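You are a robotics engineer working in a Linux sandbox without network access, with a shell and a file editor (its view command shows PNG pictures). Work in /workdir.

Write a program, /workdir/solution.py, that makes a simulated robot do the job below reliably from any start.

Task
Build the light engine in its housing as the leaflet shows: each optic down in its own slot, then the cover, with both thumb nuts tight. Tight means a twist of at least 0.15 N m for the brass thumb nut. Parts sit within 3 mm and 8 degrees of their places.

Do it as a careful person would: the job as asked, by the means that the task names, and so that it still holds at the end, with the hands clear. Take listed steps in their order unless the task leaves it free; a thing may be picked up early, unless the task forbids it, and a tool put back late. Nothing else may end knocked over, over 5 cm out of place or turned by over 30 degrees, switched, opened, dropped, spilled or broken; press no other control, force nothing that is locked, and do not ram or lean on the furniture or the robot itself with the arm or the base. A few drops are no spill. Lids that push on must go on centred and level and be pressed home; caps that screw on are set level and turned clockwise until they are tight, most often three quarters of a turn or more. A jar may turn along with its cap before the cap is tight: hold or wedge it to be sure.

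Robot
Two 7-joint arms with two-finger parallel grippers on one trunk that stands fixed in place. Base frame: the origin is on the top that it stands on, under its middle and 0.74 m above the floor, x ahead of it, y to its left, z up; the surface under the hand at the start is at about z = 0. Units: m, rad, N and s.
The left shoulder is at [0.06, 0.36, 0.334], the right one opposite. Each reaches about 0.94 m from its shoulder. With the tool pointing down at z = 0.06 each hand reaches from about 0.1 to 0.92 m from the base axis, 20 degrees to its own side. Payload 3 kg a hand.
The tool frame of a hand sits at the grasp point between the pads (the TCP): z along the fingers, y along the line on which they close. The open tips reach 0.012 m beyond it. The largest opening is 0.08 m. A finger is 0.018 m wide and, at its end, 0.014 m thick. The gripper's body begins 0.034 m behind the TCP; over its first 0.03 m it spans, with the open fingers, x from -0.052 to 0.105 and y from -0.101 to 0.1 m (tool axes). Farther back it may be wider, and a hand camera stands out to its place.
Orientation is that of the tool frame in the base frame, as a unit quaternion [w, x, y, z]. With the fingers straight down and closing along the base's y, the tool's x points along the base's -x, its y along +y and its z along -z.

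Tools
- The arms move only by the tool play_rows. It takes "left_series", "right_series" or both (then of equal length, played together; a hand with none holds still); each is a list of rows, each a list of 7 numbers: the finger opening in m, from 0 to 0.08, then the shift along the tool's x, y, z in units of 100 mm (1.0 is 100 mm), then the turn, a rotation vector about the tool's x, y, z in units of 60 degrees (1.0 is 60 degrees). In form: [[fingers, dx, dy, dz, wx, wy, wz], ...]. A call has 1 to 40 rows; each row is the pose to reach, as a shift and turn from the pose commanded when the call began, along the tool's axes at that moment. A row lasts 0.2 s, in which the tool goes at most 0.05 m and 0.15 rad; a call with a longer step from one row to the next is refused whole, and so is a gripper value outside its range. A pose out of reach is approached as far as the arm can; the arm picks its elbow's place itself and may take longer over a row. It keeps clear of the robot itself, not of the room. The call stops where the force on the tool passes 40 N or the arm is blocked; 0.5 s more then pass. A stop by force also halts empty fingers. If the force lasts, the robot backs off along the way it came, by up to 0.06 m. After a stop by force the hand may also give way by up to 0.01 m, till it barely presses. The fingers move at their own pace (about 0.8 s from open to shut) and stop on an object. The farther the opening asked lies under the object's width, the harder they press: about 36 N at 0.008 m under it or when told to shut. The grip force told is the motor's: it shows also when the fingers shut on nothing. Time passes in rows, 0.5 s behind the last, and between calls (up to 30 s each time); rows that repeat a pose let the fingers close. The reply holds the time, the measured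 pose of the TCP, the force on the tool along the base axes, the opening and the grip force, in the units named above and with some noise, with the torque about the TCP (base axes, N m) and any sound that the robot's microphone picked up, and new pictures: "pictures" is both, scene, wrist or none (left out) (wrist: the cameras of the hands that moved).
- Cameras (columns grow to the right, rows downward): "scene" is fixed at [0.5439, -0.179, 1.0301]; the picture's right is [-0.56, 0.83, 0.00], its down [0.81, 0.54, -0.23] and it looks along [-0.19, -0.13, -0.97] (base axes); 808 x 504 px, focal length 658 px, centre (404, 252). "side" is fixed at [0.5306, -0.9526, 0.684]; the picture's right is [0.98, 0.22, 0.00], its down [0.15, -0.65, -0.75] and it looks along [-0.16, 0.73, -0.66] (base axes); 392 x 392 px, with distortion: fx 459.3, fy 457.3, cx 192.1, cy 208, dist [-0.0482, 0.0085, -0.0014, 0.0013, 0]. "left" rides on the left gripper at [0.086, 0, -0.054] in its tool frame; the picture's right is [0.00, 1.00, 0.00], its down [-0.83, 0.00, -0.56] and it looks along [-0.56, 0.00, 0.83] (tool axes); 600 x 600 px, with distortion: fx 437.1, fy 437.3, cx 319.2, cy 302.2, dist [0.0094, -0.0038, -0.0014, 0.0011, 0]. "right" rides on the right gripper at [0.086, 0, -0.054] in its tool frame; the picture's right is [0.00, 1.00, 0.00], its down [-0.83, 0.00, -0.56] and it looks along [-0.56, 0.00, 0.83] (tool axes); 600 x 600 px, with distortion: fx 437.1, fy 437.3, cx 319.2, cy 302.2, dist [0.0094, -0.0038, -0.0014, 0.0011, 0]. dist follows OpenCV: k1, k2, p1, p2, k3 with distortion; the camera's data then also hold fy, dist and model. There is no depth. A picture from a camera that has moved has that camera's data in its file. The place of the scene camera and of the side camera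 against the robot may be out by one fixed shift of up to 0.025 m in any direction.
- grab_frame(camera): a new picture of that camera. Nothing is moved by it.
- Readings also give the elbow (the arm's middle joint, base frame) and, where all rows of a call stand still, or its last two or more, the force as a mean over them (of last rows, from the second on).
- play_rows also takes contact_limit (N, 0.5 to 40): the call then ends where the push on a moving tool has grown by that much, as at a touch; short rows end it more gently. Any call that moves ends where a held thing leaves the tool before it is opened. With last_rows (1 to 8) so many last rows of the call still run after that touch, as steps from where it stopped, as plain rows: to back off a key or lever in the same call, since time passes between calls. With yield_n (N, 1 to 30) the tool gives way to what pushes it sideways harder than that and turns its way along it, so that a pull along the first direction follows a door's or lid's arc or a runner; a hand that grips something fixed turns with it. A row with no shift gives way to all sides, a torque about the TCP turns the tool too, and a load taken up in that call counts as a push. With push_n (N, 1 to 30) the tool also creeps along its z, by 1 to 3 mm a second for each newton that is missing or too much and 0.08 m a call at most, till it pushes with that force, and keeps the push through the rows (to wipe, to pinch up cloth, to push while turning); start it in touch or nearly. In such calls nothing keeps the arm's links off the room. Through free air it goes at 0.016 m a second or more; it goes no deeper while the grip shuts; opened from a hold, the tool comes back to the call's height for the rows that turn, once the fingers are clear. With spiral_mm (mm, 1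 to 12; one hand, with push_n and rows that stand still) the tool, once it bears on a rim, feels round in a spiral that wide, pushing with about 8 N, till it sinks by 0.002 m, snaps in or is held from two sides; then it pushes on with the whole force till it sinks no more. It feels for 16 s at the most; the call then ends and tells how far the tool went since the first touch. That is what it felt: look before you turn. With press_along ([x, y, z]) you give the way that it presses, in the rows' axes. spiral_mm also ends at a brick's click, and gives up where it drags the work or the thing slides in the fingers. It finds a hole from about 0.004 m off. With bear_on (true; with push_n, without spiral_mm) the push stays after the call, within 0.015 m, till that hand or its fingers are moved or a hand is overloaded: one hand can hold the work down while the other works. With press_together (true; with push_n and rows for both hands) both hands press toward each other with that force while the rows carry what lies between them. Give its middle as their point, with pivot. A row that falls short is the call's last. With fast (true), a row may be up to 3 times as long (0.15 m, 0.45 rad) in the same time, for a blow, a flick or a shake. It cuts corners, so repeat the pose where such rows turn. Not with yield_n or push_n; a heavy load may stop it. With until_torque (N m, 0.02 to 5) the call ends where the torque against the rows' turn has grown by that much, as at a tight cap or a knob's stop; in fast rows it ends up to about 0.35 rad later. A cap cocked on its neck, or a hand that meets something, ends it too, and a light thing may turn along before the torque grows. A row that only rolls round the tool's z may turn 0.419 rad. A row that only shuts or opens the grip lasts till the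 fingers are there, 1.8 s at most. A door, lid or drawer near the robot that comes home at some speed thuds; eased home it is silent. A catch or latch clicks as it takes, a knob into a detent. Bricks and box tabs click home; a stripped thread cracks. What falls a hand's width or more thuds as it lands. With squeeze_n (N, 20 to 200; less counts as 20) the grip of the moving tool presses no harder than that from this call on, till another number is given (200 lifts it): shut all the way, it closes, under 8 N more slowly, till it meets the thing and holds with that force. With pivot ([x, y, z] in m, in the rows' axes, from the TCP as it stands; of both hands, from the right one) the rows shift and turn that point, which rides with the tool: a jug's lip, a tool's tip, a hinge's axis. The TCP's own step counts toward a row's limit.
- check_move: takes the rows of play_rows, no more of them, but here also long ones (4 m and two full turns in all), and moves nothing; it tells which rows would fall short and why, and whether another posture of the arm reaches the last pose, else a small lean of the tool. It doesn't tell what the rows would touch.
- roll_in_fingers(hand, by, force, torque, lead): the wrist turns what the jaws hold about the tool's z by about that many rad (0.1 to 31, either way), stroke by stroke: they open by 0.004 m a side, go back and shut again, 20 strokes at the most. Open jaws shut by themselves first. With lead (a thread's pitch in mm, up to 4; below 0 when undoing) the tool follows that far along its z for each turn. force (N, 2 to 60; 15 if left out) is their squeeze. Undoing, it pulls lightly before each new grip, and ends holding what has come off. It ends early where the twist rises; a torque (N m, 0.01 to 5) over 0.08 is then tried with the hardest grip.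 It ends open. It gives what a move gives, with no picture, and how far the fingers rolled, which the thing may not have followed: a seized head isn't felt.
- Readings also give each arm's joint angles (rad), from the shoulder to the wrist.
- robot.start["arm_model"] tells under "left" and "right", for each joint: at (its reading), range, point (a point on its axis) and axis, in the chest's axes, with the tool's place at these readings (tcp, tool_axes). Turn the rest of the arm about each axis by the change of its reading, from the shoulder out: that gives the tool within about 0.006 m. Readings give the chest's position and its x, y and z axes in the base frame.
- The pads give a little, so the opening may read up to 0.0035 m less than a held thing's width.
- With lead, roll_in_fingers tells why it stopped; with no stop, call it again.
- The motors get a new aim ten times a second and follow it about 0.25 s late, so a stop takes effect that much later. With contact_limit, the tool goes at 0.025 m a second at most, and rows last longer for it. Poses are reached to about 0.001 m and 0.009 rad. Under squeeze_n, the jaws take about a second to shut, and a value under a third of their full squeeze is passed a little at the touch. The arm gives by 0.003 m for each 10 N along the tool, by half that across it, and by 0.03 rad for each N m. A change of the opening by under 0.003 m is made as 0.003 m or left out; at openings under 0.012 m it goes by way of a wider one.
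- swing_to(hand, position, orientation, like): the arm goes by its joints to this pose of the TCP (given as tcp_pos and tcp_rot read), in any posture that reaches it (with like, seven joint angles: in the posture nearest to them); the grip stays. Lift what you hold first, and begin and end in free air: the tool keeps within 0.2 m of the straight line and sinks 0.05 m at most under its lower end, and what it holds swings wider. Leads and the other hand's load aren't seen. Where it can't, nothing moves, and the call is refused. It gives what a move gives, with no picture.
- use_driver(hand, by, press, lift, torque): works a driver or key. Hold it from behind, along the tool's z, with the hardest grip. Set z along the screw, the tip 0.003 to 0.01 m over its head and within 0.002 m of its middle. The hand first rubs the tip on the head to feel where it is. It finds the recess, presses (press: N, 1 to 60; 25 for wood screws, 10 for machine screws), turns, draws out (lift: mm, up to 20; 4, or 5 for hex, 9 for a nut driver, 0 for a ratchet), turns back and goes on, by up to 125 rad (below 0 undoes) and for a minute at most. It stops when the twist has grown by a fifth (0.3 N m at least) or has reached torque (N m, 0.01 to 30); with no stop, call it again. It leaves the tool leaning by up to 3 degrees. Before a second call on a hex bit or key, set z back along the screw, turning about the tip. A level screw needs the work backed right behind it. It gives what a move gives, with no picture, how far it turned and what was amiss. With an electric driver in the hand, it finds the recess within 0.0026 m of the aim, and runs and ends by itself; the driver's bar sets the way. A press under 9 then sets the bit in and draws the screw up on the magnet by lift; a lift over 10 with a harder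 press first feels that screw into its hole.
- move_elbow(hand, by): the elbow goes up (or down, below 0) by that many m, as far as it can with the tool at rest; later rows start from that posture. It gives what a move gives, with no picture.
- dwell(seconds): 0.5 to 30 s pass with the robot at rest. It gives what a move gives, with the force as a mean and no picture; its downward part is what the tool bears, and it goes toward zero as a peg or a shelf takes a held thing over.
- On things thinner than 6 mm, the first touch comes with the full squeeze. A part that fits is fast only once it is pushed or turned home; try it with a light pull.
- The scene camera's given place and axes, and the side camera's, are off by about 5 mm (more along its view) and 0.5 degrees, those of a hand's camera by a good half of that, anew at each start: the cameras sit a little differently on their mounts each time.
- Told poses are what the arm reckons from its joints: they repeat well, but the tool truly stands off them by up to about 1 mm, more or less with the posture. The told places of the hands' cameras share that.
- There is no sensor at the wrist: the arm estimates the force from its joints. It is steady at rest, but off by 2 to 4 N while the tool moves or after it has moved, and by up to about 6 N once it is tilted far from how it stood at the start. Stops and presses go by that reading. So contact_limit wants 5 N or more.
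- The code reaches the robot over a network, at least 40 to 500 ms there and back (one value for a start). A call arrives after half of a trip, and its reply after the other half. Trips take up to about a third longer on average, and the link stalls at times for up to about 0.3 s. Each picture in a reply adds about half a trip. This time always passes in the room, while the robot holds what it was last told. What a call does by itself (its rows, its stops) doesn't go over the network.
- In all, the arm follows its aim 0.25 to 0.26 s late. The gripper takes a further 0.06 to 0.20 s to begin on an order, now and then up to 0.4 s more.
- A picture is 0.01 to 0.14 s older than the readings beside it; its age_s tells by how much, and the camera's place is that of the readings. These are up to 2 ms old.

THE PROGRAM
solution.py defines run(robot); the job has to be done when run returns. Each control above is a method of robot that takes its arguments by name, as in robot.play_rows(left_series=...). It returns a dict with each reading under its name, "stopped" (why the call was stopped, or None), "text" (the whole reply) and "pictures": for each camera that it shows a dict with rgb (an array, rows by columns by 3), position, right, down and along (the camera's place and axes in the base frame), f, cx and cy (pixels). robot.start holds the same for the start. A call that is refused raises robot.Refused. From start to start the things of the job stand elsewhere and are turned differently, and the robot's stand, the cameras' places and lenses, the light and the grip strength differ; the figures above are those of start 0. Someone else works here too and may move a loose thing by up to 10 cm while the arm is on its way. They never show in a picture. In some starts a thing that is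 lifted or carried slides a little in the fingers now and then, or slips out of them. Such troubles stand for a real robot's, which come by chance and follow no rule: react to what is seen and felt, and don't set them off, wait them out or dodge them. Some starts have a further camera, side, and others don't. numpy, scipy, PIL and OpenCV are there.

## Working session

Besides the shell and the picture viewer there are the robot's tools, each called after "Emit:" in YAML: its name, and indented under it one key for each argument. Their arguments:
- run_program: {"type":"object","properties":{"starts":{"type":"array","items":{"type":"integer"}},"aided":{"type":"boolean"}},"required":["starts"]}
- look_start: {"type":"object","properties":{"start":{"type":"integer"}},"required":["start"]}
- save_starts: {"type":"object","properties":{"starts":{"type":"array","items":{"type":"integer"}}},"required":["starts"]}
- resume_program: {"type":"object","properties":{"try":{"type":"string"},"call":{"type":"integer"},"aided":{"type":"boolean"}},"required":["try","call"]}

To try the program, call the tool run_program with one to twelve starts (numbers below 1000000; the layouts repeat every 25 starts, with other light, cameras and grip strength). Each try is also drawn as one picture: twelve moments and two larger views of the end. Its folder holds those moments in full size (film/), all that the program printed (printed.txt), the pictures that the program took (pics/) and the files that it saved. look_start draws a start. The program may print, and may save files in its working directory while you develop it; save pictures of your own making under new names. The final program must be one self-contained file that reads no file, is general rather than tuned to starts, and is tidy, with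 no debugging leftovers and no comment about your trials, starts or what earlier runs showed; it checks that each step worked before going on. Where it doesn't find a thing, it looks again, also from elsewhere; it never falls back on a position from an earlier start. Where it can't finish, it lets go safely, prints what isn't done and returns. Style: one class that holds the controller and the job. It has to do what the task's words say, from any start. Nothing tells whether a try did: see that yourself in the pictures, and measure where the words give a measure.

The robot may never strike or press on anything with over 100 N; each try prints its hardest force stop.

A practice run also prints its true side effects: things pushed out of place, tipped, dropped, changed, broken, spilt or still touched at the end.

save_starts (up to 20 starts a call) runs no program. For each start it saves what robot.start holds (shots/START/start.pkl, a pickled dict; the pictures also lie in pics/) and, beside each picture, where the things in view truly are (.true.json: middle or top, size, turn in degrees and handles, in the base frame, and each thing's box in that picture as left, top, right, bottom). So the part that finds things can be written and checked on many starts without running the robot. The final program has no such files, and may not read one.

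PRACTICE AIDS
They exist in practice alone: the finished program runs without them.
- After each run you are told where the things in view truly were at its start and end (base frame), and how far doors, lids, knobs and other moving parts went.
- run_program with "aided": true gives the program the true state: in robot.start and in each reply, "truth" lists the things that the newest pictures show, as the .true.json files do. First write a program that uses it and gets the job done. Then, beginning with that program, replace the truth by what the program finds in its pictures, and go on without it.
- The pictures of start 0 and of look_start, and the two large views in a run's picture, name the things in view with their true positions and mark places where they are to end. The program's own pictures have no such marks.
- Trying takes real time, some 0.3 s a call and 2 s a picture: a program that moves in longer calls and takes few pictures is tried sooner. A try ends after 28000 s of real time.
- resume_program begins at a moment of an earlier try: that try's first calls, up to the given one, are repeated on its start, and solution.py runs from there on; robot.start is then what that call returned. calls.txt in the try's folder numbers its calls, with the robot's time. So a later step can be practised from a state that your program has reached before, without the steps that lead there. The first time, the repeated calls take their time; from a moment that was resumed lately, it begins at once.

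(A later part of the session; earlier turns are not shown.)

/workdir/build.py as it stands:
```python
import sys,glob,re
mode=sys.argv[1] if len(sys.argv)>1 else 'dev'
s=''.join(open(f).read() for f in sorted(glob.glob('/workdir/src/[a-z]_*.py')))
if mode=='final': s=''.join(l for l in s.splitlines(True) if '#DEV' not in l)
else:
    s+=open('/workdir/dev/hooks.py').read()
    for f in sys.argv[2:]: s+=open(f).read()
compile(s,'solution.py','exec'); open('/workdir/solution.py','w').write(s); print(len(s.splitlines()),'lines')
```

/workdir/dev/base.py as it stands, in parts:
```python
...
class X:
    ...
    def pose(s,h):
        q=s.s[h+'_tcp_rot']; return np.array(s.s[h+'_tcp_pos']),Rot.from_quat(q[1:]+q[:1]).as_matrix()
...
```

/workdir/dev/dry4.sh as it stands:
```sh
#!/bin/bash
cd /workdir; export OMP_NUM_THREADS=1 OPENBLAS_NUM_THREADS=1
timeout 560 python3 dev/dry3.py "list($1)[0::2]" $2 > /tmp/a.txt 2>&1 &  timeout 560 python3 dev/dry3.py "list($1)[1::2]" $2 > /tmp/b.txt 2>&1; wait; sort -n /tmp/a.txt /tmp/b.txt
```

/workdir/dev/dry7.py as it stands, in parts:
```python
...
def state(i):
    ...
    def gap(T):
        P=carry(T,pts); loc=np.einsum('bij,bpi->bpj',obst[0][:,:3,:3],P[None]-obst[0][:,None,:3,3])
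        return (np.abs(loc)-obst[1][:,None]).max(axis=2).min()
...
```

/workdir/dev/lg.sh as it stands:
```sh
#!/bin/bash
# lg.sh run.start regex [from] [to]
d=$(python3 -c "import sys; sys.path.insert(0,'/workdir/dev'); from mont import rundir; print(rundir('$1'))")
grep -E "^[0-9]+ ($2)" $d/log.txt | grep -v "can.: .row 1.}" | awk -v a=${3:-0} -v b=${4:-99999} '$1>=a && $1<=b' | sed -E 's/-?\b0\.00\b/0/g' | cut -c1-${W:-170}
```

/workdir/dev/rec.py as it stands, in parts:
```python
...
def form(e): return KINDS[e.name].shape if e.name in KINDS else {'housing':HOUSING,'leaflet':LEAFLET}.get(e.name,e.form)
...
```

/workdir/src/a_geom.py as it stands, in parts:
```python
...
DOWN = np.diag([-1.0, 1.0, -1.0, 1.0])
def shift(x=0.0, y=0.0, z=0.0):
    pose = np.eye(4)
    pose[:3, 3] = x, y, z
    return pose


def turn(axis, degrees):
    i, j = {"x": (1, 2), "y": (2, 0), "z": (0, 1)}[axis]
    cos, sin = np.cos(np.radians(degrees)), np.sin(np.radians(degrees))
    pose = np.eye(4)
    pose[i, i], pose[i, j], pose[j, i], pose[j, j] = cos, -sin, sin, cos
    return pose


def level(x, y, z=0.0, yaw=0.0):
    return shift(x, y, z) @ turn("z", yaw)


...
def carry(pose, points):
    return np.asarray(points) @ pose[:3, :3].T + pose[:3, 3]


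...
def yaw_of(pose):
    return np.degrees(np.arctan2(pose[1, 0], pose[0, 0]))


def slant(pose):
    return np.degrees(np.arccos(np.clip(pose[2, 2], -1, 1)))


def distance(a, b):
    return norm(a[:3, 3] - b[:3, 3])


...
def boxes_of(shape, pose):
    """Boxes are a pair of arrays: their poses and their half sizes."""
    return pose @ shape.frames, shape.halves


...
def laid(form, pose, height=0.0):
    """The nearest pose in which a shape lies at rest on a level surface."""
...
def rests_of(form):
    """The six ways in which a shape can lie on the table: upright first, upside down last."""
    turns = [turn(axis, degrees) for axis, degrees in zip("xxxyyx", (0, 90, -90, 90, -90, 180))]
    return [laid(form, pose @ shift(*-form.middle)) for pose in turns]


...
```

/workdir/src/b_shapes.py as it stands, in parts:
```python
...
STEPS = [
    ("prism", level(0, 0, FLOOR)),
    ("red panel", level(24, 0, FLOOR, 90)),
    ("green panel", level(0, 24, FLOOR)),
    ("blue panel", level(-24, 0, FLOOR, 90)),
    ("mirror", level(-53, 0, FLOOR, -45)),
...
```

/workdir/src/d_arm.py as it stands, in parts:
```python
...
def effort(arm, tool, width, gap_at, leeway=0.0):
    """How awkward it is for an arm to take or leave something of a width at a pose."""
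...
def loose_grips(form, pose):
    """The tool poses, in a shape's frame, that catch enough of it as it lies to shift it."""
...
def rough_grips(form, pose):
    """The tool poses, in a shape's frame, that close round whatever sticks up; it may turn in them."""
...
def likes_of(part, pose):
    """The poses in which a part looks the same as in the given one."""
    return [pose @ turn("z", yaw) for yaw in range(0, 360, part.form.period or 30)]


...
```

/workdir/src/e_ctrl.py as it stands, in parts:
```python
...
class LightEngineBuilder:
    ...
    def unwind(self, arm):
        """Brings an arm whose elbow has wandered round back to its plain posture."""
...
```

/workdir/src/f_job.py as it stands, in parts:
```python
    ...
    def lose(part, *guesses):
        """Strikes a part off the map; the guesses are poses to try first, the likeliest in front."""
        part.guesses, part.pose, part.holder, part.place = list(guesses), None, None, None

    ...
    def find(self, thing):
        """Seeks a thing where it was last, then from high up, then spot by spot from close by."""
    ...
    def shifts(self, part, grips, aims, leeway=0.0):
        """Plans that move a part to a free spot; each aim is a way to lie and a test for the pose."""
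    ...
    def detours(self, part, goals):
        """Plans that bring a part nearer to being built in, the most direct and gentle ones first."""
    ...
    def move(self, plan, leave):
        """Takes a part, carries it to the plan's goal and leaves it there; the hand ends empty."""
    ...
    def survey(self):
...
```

View /workdir/runs/055_start83/film.png

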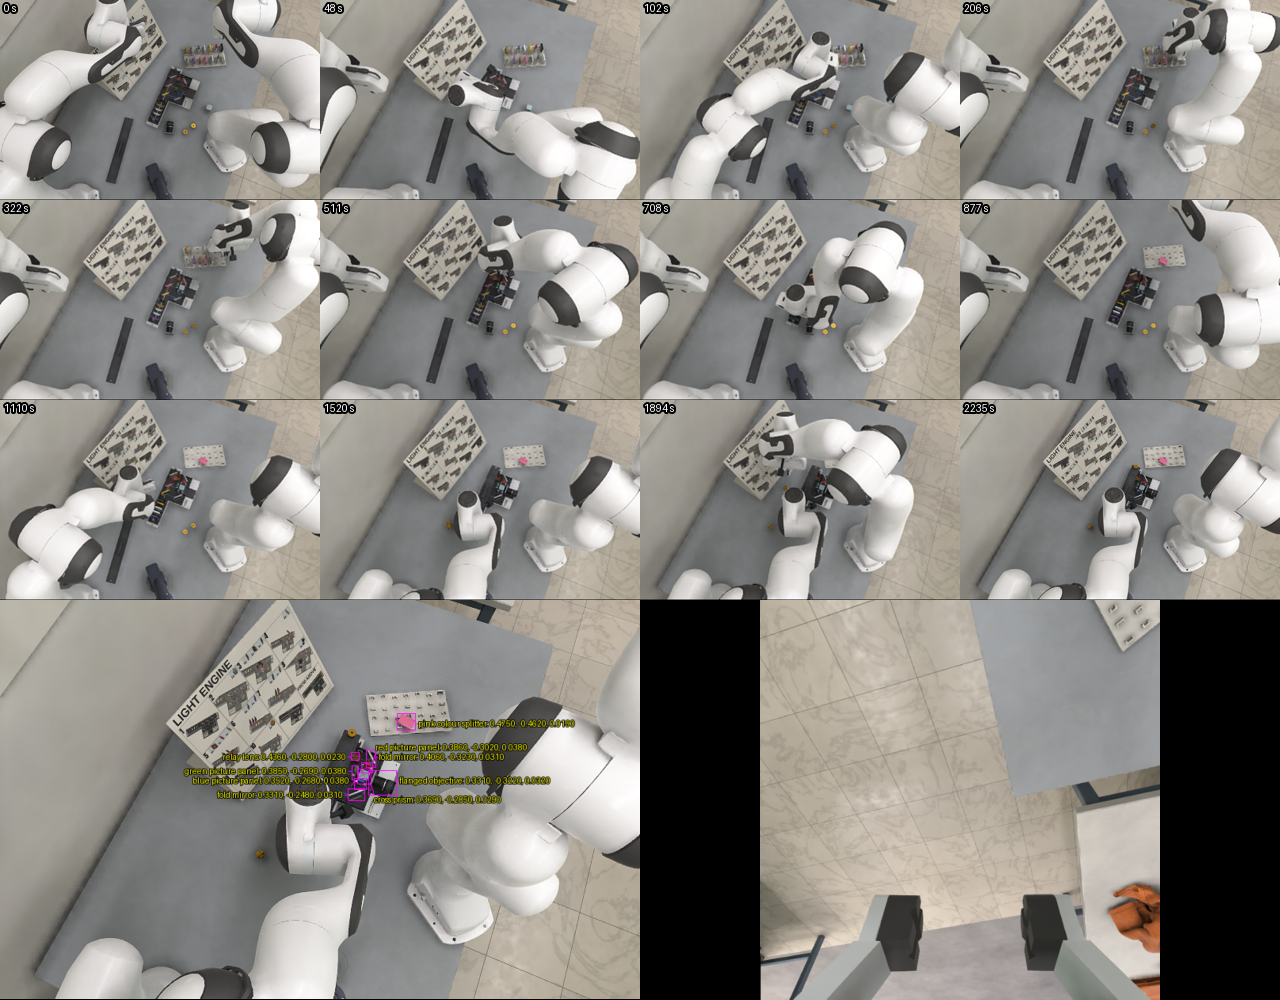

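```bash
cd /workdir && cat dev/x22.py; cat dev/hooks.py | head -90
```

```text
# short rolls
def DEV_MAIN(b):
    arm = b.arms[1]
    b.note(b.robot.dwell(seconds=.5))
    p0 = arm.pose; print("start", arm.joints, ps(p0), _N.t)
    for by in (1.0, 1.6, 2.0, 2.0, 2.4, 2.4):
        t = _N.t
        r = b.note(b.robot.roll_in_fingers(hand="right", by=by, lead=THREAD_PITCH, force=20, torque=TORQUE))
        arm.gap = arm.opening
        print(by, r["fingers rolled"], r["strokes"], r["stopped"], arm.joints, ps(inv(p0) @ arm.pose), "%.1f s" % (_N.t - t), arm.opening, arm.force)
        back = [arm.pose @ turn("z", share * wrist_turn(arm, arm.wrist_middle - 1.0)) for share in np.linspace(0, 1, 21)]
        b.play(arm, back)
        print("  back", arm.joints, ps(inv(p0) @ arm.pose))
    print([l for l in r["text"].splitlines() if not l.startswith(("left", "right", "chest"))])


# ---- development hooks
import pickle as _pk, time as _tm, traceback as _tb
_REC = []; _N = Record(calls=0, pic=0, t=0.0, t0=_tm.process_time(), truth=None)
_LOG = open("log.txt", "w")
def _f(a):
    if isinstance(a, (float, np.floating)): return "%.2f" % a
    if isinstance(a, np.ndarray): return ps(a) if a.shape == (4, 4) else "[" + " ".join("%.2f" % x for x in a.ravel()) + "]"
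    return str(a)
def log(*a):
    _LOG.write("%d %s\n" % (_N.calls, " ".join(map(_f, a)))); _LOG.flush()
def ps(T):
    e = Rotation.from_matrix(T[:3, :3]).as_euler('xyz', degrees=True); return '[%.2f %.2f %.2f | %.2f %.2f %.2f]' % (*T[:3, 3], *e)
def _slim(v):
    return Record(**{k: x for k, x in vars(v).items() if k not in ("image", "mask")})
_fit0, _detect0, _view0 = fit, detect, LightEngineBuilder.view_of
def _name(form):
    for n, k in KINDS.items():
        if k.shape is form: return n
    return "housing" if form is HOUSING else "leaflet" if form is LEAFLET else "rack"
def fit(views, form, pose, slack, covered):
    r = _fit0(views, form, pose, slack, covered)
    _REC.append(Record(op="fit", call=views[-1].call if views else -1, name=_name(form), views=[_slim(v) for v in views], form=form if _name(form) == "rack" else None, pose=pose, slack=slack, covered=tuple(c.astype(np.float32) for c in covered), out=r.pose, support=r.support, count=r.count))
    return r
def detect(view, form, centre, radius, covered, *a):
    r = _detect0(view, form, centre, radius, covered, *a)
    _REC.append(Record(op="detect", call=view.call, name=_name(form), views=[_slim(view)], form=form if _name(form) == "rack" else None, centre=centre, radius=radius, covered=tuple(c.astype(np.float32) for c in covered), args=a, out=r))
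    return r
def _view(self, picture, arm=None):
    v = _view0(self, picture, arm); v.call = _N.calls; v.sum = int(v.image.astype(np.int64).sum()); v.tool = arm.pose if arm else None
    return v
LightEngineBuilder.view_of = _view
class _Spy:
    def __init__(s, r): s.r = r; s.start = r.start; s.Refused = r.Refused
    def __getattr__(s, n):
        def call(**k):
            _N.calls += 1
            try: r = getattr(s.r, n)(**k)
            except s.r.Refused as e:
                log("REFUSED", n, str(e)[:200]); raise
            if r.get("stopped"): log("STOP", "touch" if "as much as was asked" in r["stopped"] else r["stopped"])
            if n == "check_move" and "short" in r["text"]: log("short", r["text"][r["text"].find("("):][:120])
            if n == "roll_in_fingers": log("roll", r["fingers rolled"], r["strokes"], r.get("heard", ""), [l for l in r["text"].splitlines() if "leant" in l or "so far" in l])
            elif n != "check_move" and n != "grab_frame" and not (n == "move_elbow" and "leant" not in r["text"]):
                x = {a: b for a, b in r.items() if a not in s.start and "mean" not in a and "so far" not in a and "allow" not in a and "stopped in" not in a}
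                if x: log("extra", x)
            _N.t = r.get("time", _N.t); _N.truth = r.get("truth") or _N.truth
            return r
        return call
_SNAP = {}
def snap(b):
    forms = [t.form for t in b.things]
    for t in b.things: t.form = None
    _SNAP[_N.calls] = _pk.dumps({k: v for k, v in vars(b).items() if k not in ("robot", "failures", "beyond") and not callable(v)})
    for t, f in zip(b.things, forms): t.form = f
def restore(b, blob):
    import zlib, base64
    vars(b).update(_pk.loads(zlib.decompress(base64.b85decode(blob))))
    for t in b.things: t.form = KINDS[t.name].shape if t.name in KINDS else {"housing": HOUSING, "rack": RACK, "leaflet": LEAFLET}[t.name]
    b.note(b.robot.dwell(seconds=.5))
def run(robot):
    b = LightEngineBuilder(_Spy(robot))
    try: DEV_MAIN(b) if "DEV_MAIN" in globals() else b.build()
    except Exception: log("CRASH", _tb.format_exc()); print(_tb.format_exc().splitlines()[-1])
    log("END sim", _N.t, "cpu", _tm.process_time() - _N.t0, "wall", getattr(_N, "wall", 0))
    _pk.dump(_SNAP, open("snap.pkl", "wb"))
    _pk.dump(_REC, open("rec.pkl", "wb"))
_found0 = LightEngineBuilder.put_found
def _found(self, part, pose):
    _found0(self, part, pose); m = carry(part.pose, part.form.middle)
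    c = [(norm(1000 * np.array(t["centre"]) - m), t.get("tilt", 0)) for t in _N.truth or [] if part.name.split()[0] in t["name"] and "centre" in t]
    log("found", part.name, "slant %.0f" % slant(part.pose), carry(inv(self.housing.pose), m), "holder" * (part.holder is not None), "placed" * (part.place is not None), "truth %.1f %s" % min(c) if c else "")
LightEngineBuilder.put_found = _found
```

```bash
cd /workdir && cat > dev/x23.py <<'E'
# a nut on its side against the leaflet or the housing
def DEV_MAIN(b):
    b.survey()
    nut = max((p for p in b.parts if p.name == "nut"), key=lambda p: norm(p.pose[:2, 3] - b.main.shoulder[:2]))
    rng = np.random.default_rng(int(abs(b.housing.pose[0, 3]))); side = rests_of(nut.form)[1]
    def go(plans, what):
        for plan in filter(None, plans):
            if not plan.arm.calibrated: continue
            try:
                b.move(plan, b.set_down); b.lose(nut, laid(nut.form, plan.goal)); r = "moved"
            except RuntimeError as e: r = str(e)
            if nut.pose is None: b.find(nut)
            skew = np.degrees(np.arcsin(min(1, abs(plan.grip.pose[2, 1]))))
            print(_N.calls, what, "w%.0f least%.0f skew%.0f" % (plan.grip.width, plan.grip.least, skew), r, "off %.0f slant %.0f" % (distance(nut.pose, plan.goal), slant(nut.pose)))
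            return True
        print(what, "no plan"); return False
    def against(thing, x, y, back):
        obst = boxes_of(thing.form, thing.pose)
        def gap(T):
            loc = np.einsum('bij,bpi->bpj', obst[0][:, :3, :3], carry(T, nut.form.points)[None] - obst[0][:, None, :3, 3])
            return (np.abs(loc) - obst[1][:, None]).max(axis=2).min()
        out = []; yaw = rng.uniform(-55, 55)
        for flip in (0, 180):
            T = level(*carry(thing.pose, (x, y, 0))[:2], 0, yaw_of(thing.pose) + yaw + flip) @ side
            d = back * thing.pose[:3, 1] * (1, 1, 0)
            while gap(T) > .8: T = shift(*d * .3) @ T
            out.append(T)
        return out
    for k in range(4):
        b.beyond = []; b.unwind(b.active)
        if not 60 < slant(nut.pose) < 120:
            go(b.shifts(nut, loose_grips(nut.form, nut.pose), [(r, np.any) for r in rests_of(nut.form)[1:5]]), "lay")
        goals = against(b.leaflet, rng.uniform(-150, 50), -40, 1) if k % 2 == 0 else against(b.housing, rng.uniform(-150, 50), 140, -1)
        goals = [g @ turn("z", s) for g in goals for s in (0, 180)]
        grips = loose_grips(nut.form, nut.pose) + list(rough_grips(nut.form, nut.pose))
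        takes = sorted((t for t in b.takes(nut, nut.pose, grips) if t.arm is b.main and any(effort(t.arm, g @ t.grip.pose, t.grip.width, t.gap_at) < np.inf for g in goals if slant(g @ t.grip.pose @ DOWN) < 50)), key=lambda t: t.cost)
        goals = [g for g in goals if g[2, :3] @ nut.pose[2, :3] > .9]
        go([b.plan(takes, goals)], "put")
        b.beyond = []
        go(b.detours(nut, likes_of(nut, b.housing.pose @ STEPS[-1][1])), "RESCUE")
E
python3 build.py dev dev/x23.py
```

```text
2140 lines
```

Emit:
run_program:
  starts: [83,2,3]

```text
start 83: the program ran to its end; ended at 1204 s after 576 calls; force stops 0; side effects: none; picture: runs/056_start83/film.png
truly, at the start (base frame, m): ultraviolet filter middle [0.49, -0.413, 0.027], turned -18.0 degrees; lens array middle [0.461, -0.504, 0.027], turned -18.0 degrees; lens array middle [0.534, -0.494, 0.027], turned -18.0 degrees; polarising converter middle [0.563, -0.403, 0.027], turned -18.0 degrees; condenser middle [0.504, -0.585, 0.027], turned -18.0 degrees; yellow colour splitter middle [0.524, -0.525, 0.027], turned -18.0 degrees; pink colour splitter middle [0.471, -0.474, 0.027], turned -18.0 degrees; fold mirror middle [0.442, -0.565, 0.027], turned -18.0 degrees; fold mirror middle [0.553, -0.433, 0.027], turned -18.0 degrees; fold mirror middle [0.5, -0.383, 0.027], turned -18.0 degrees; relay lens middle [0.481, -0.443, 0.027], turned -18.0 degrees; blue picture panel middle [0.543, -0.464, 0.034], turned -18.0 degrees; green picture panel middle [0.451, -0.535, 0.034], turned -18.0 degrees; red picture panel middle [0.514, -0.555, 0.034], turned -18.0 degrees; cross prism middle [0.223, -0.371, 0.017], turned -132.0 degrees; flanged objective middle [0.204, -0.148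, 0.02], turned 62.0 degrees
truly, at the end (base frame, m): ultraviolet filter middle [0.49, -0.413, 0.027], turned -18.0 degrees; lens array middle [0.461, -0.504, 0.027], turned -18.0 degrees; lens array middle [0.534, -0.494, 0.027], turned -18.0 degrees; polarising converter middle [0.563, -0.403, 0.027], turned -18.0 degrees; condenser middle [0.504, -0.585, 0.027], turned -18.0 degrees; yellow colour splitter middle [0.524, -0.525, 0.027], turned -18.0 degrees; pink colour splitter middle [0.471, -0.474, 0.027], turned -18.0 degrees; fold mirror middle [0.442, -0.565, 0.027], turned -18.0 degrees; fold mirror middle [0.553, -0.433, 0.027], turned -18.0 degrees; fold mirror middle [0.5, -0.383, 0.027], turned -18.0 degrees; relay lens middle [0.481, -0.443, 0.027], turned -18.0 degrees; blue picture panel middle [0.543, -0.464, 0.034], turned -18.0 degrees; green picture panel middle [0.451, -0.535, 0.034], turned -18.0 degrees; red picture panel middle [0.514, -0.555, 0.034], turned -18.0 degrees; cross prism middle [0.223, -0.371, 0.017], turned -132.0 degrees; flanged objective middle [0.581, -0.328, 0.02], turned 0.0 degrees
lay no plan
put no plan
334 RESCUE w5 least5 skew0 moved off 437 slant 0
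365 lay w23 least22 skew0 moved off 4 slant 90
solution.py:2138: UserWarning: Gimbal lock detected. Setting third angle to zero since it is not possible to uniquely determine all angles.
  go([b.plan(takes, goals)], "put")
400 put w23 least22 skew0 moved off 12 slant 0
425 RESCUE w23 least22 skew0 moved off 1 slant 0
461 lay w23 least22 skew0 the nut slipped out of the fingers off 53 slant 90
490 put w22 least4 skew9 moved off 5 slant 74
515 RESCUE w23 least22 skew0 moved off 1 slant 90
550 put w27 least4 skew44 moved off 2 slant 90
576 RESCUE w27 least4 skew52 moved off 3 slant 90

start 2: the program ran to its end; ended at 826 s after 334 calls; force stops 0; side effects: none; picture: runs/056_start2/film.png
truly, at the start (base frame, m): ultraviolet filter middle [0.504, -0.415, 0.027], turned -68.0 degrees; lens array middle [0.415, -0.451, 0.027], turned -68.0 degrees; lens array middle [0.469, -0.5, 0.027], turned -68.0 degrees; polarising converter middle [0.558, -0.465, 0.027], turned -68.0 degrees; condenser middle [0.38, -0.536, 0.027], turned -68.0 degrees; yellow colour splitter middle [0.439, -0.512, 0.027], turned -68.0 degrees; pink colour splitter middle [0.444, -0.439, 0.027], turned -68.0 degrees; fold mirror middle [0.355, -0.474, 0.027], turned -68.0 degrees; fold mirror middle [0.528, -0.477, 0.027], turned -68.0 degrees; fold mirror middle [0.534, -0.404, 0.027], turned -68.0 degrees; relay lens middle [0.474, -0.427, 0.027], turned -68.0 degrees; blue picture panel middle [0.499, -0.489, 0.034], turned -68.0 degrees; green picture panel middle [0.385, -0.463, 0.034], turned -68.0 degrees; red picture panel middle [0.409, -0.524, 0.034], turned -68.0 degrees; cross prism middle [0.512, -0.19, 0.017], turned -15.0 degrees; flanged objective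 middle [0.538, -0.257, 0.02], turned 114.0 degrees
truly, at the end (base frame, m): ultraviolet filter middle [0.504, -0.415, 0.027], turned -68.0 degrees; lens array middle [0.415, -0.451, 0.027], turned -68.0 degrees; lens array middle [0.469, -0.5, 0.027], turned -68.0 degrees; polarising converter middle [0.558, -0.465, 0.027], turned -68.0 degrees; condenser middle [0.38, -0.536, 0.027], turned -68.0 degrees; yellow colour splitter middle [0.439, -0.512, 0.027], turned -68.0 degrees; pink colour splitter middle [0.444, -0.439, 0.027], turned -68.0 degrees; fold mirror middle [0.355, -0.474, 0.027], turned -68.0 degrees; fold mirror middle [0.528, -0.477, 0.027], turned -68.0 degrees; fold mirror middle [0.534, -0.404, 0.027], turned -68.0 degrees; relay lens middle [0.474, -0.427, 0.027], turned -68.0 degrees; blue picture panel middle [0.499, -0.489, 0.034], turned -68.0 degrees; green picture panel middle [0.385, -0.463, 0.034], turned -68.0 degrees; red picture panel middle [0.409, -0.524, 0.034], turned -68.0 degrees; cross prism middle [0.512, -0.19, 0.017], turned -15.0 degrees; flanged objective middle [0.538, -0.257, 0.02], turned 114.0 degrees
85 lay w23 least22 skew0 moved off 4 slant 90
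solution.py:2138: UserWarning: Gimbal lock detected. Setting third angle to zero since it is not possible to uniquely determine all angles.
  go([b.plan(takes, goals)], "put")
111 put w23 least22 skew0 moved off 1 slant 90
solution.py:1661: UserWarning: Gimbal lock detected. Setting third angle to zero since it is not possible to uniquely determine all angles.
  yield self.plan(takes, [pose @ inv(rest) @ end for pose in poses if serves(pose)])
143 RESCUE w23 least22 skew0 moved off 2 slant 90
174 put w23 least22 skew0 moved off 5 slant 108
200 RESCUE w23 least22 skew0 moved off 0 slant 90
226 put w26 least4 skew30 the nut slipped out of the fingers off 511 slant 90
253 RESCUE w23 least22 skew0 moved off 2 slant 0
281 lay w23 least22 skew0 moved off 2 slant 90
307 put w27 least4 skew42 moved off 1 slant 90
334 RESCUE w27 least4 skew37 moved off 1 slant 90

start 3: the program ran to its end; ended at 847 s after 333 calls; force stops 0; side effects: none; picture: runs/056_start3/film.png
truly, at the start (base frame, m): ultraviolet filter middle [0.538, -0.34, 0.027], turned -40.0 degrees; lens array middle [0.476, -0.414, 0.027], turned -40.0 degrees; lens array middle [0.547, -0.432, 0.027], turned -40.0 degrees; polarising converter middle [0.609, -0.359, 0.027], turned -40.0 degrees; condenser middle [0.485, -0.505, 0.027], turned -40.0 degrees; yellow colour splitter middle [0.526, -0.456, 0.027], turned -40.0 degrees; pink colour splitter middle [0.496, -0.389, 0.027], turned -40.0 degrees; fold mirror middle [0.435, -0.463, 0.027], turned -40.0 degrees; fold mirror middle [0.588, -0.383, 0.027], turned -40.0 degrees; fold mirror middle [0.558, -0.316, 0.027], turned -40.0 degrees; relay lens middle [0.517, -0.365, 0.027], turned -40.0 degrees; blue picture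 panel middle [0.568, -0.407, 0.034], turned -40.0 degrees; green picture panel middle [0.455, -0.438, 0.034], turned -40.0 degrees; red picture panel middle [0.506, -0.481, 0.034], turned -40.0 degrees; cross prism middle [0.095, 0.11, 0.017], turned -124.0 degrees; flanged objective middle [0.179, -0.2, 0.02], turned -36.0 degrees
truly, at the end (base frame, m): ultraviolet filter middle [0.538, -0.34, 0.027], turned -40.0 degrees; lens array middle [0.476, -0.414, 0.027], turned -40.0 degrees; lens array middle [0.547, -0.432, 0.027], turned -40.0 degrees; polarising converter middle [0.609, -0.359, 0.027], turned -40.0 degrees; condenser middle [0.485, -0.505, 0.027], turned -40.0 degrees; yellow colour splitter middle [0.526, -0.456, 0.027], turned -40.0 degrees; pink colour splitter middle [0.496, -0.389, 0.027], turned -40.0 degrees; fold mirror middle [0.435, -0.463, 0.027], turned -40.0 degrees; fold mirror middle [0.588, -0.383, 0.027], turned -40.0 degrees; fold mirror middle [0.558, -0.316, 0.027], turned -40.0 degrees; relay lens middle [0.517, -0.365, 0.027], turned -40.0 degrees; blue picture panel middle [0.568, -0.407, 0.034], turned -40.0 degrees; green picture panel middle [0.455, -0.438, 0.034], turned -40.0 degrees; red picture panel middle [0.506, -0.481, 0.034], turned -40.0 degrees; cross prism middle [0.095, 0.11, 0.017], turned -124.0 degrees; flanged objective middle [0.179, -0.2, 0.02], turned -36.0 degrees
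90 lay w23 least22 skew0 the nut is not where it was off 572 slant 0
put no plan
125 RESCUE w23 least22 skew0 moved off 1 slant 0
154 lay w23 least22 skew0 moved off 3 slant 90
solution.py:2138: UserWarning: Gimbal lock detected. Setting third angle to zero since it is not possible to uniquely determine all angles.
  go([b.plan(takes, goals)], "put")
190 put w23 least22 skew0 moved off 12 slant 90
solution.py:1661: UserWarning: Gimbal lock detected. Setting third angle to zero since it is not possible to uniquely determine all angles.
  yield self.plan(takes, [pose @ inv(rest) @ end for pose in poses if serves(pose)])
216 RESCUE w23 least22 skew0 moved off 1 slant 90
243 put w27 least4 skew45 moved off 1 slant 90
270 RESCUE w27 least4 skew34 moved off 1 slant 90
297 put w27 least4 skew41 moved off 1 slant 90
333 RESCUE w27 least4 skew52 moved off 0 slant 90
```

```bash
cd /workdir && diff -r keep/v6 src; ls runs | tail -5; W=170 dev/lg.sh 56.2 "option|closing|gripped|STOP st|extra|found" 200 226
```

```text
diff -r keep/v6/a_geom.py src/a_geom.py
23a24
> ROUND_LATTICE = LATTICE[norm(LATTICE[:, :2], axis=1) < 1.02]
diff -r keep/v6/d_arm.py src/d_arm.py
228,229c228,231
<     points = np.concatenate([carry(frame, LATTICE * half) for frame, half in zip(*boxes_of(form, pose))])
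<     for yaw, tilt, offset in product(range(0, 360, 15), (0, 25, -25), range(-16, 17, 8)):
---
>     points = np.concatenate([carry(pose @ piece.frame, (ROUND_LATTICE if piece.round else LATTICE) * piece.half)
>                              for piece in form.solids])
>     offsets = np.arange(-2, 3) * (8 if form.period else 4)
>     for yaw, tilt, offset in product(range(0, 360, 15), (0, 25, -25, 45, -45), offsets):
diff -r keep/v6/f_job.py src/f_job.py
229c229
<         grips += rough_grips(part.form, part.pose) if part.form.period else []
---
>         grips += rough_grips(part.form, part.pose) if part.form.period or slant(part.pose) > 30 else []
054_start91
055_start83
056_start2
056_start3
056_start83
200 found nut slant 90 [299.98 -180.24 11.29]   
202 option right nut 71.45 [-6.53 12.70 1.92 | -90.00 60.23 -175.00] 26.00 [-35, 468, 24, -10, 0, 0] [30, 477, 24, -38, 0, 0]
208 closing 27.20 27.10 [-0.10 0 -0.20]
209 closing 24.00 24.10 [-0.10 0 0]
210 closing 20.80 21.10 [0 -0.30 0.10]
211 closing 17.60 18.20 [0 0 0.10]
212 closing 14.40 14.20 [0 0 0]
213 closing 11.20 13.50 [0 0.10 0]
214 gripped 12.90 [2.00 3.10 -0.90] [-0.31 -0.27 -0.12 | 0.11 0.34 0]
215 STOP stopped in row 3 (right hand): the held thing left the tool; the commanded pose is now the measured one
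226 found nut slant 90 [302.83 -176.89 11.29]   
```

```bash
cd /workdir && bash dev/dry4.sh "range(41)" | grep -v Gimbal | cut -c1-150
```

```text
0 0s prism s0 z17: in:35
1 9s green s11 z36: >0(10,4,w18):15 in:14
3 6s pink  s93 z16: >90(28,30,w38):73 >0(50,40,w42):65 in:16
4 8s lens  s17 z26: >0(0,17,w36):11 in:16
5 6s ultra s90 z3: >90(0,0,w38):24 >0(50,40,w36):69 in:14
6 5s conve s90 z18: >0(28,62,w8):36 in:17
7 4s objec s90 z19: >13(16,62,w5):38 in:33
9 0s nut s0 z8: in*:6
10 4s prism s90 z13: >0(28,62,w26):32 in:25
12 3s blue  s90 z3: >0(28,62,w28):48 in:25
13 0s mirro s0 z26: in:20
14 3s relay s90 z17: >90(0,27,w38):27 >0(28,62,w28):46 in:16
15 17s yello s90 z15: lens >0(0,0,w36):10 >90(28,28,w42):54 >0(28,62,w42):50 in:26
16 7s lens  s71 z17: >71(15,15,w38):54 >0(28,62,w36):48 in:18
17 7s conde s97 z8: >90(10,7,w36):29 >0(28,62,w36):56 in:17
18 4s objec s90 z19: >0(50,40,w5):57 in:24
20 0s nut s0 z8: in:5
21 1s nut s0 z8: in*:22
22 0s blue  s0 z37:
23 10s mirro s10 z39: >0(0,10,w48):17 in:15
24 14s relay s90 z24: mirro>0(0,0,w42):20 >90(15,27,w38):40 >0(28,62,w28):66 in:14
25 7s yello s89 z22: >90(1,20,w38):61 >0(28,62,w42):79 in:15
26 5s lens  s84 z9: >0(28,56,w36):56 in:16
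27 11s conve s90 z32: >90(17,15,w36):43 >0(28,62,w36):64 in:17
28 11s objec s165 z25: >90(28,47,w44):30 >0(60,30,w44):44 in:36
30 43s nut s0 z20: pink >0(0,0,w42):10 >0(0,0,w23):21 in:6
31 16s green s90 z3: lens >0(0,0,w36):13 >90(28,28,w28)*:87 >90(0,0,w28):45 >0(43,47,w18):59 in*:27
32 8s mirro s80 z19: >90(3,10,w42):44 >0(28,62,w42):48 in:37
33 9s mirro s34 z24: >0(0,34,w42):21 in:16
34 4s pink  s100 z6: >90(15,25,w42):39 >0(28,62,w42):47 in:15
35 4s lens  s70 z16: >0(28,42,w36):49 in:14
36 1s ultra s0 z27: in:16
37 0s objec s0 z20: in:36
39 14s nut s171 z7: >103(50,18,w23)*:72 >13(28,49,w23):54 in:5
40 0s nut s0 z8: in:6
```

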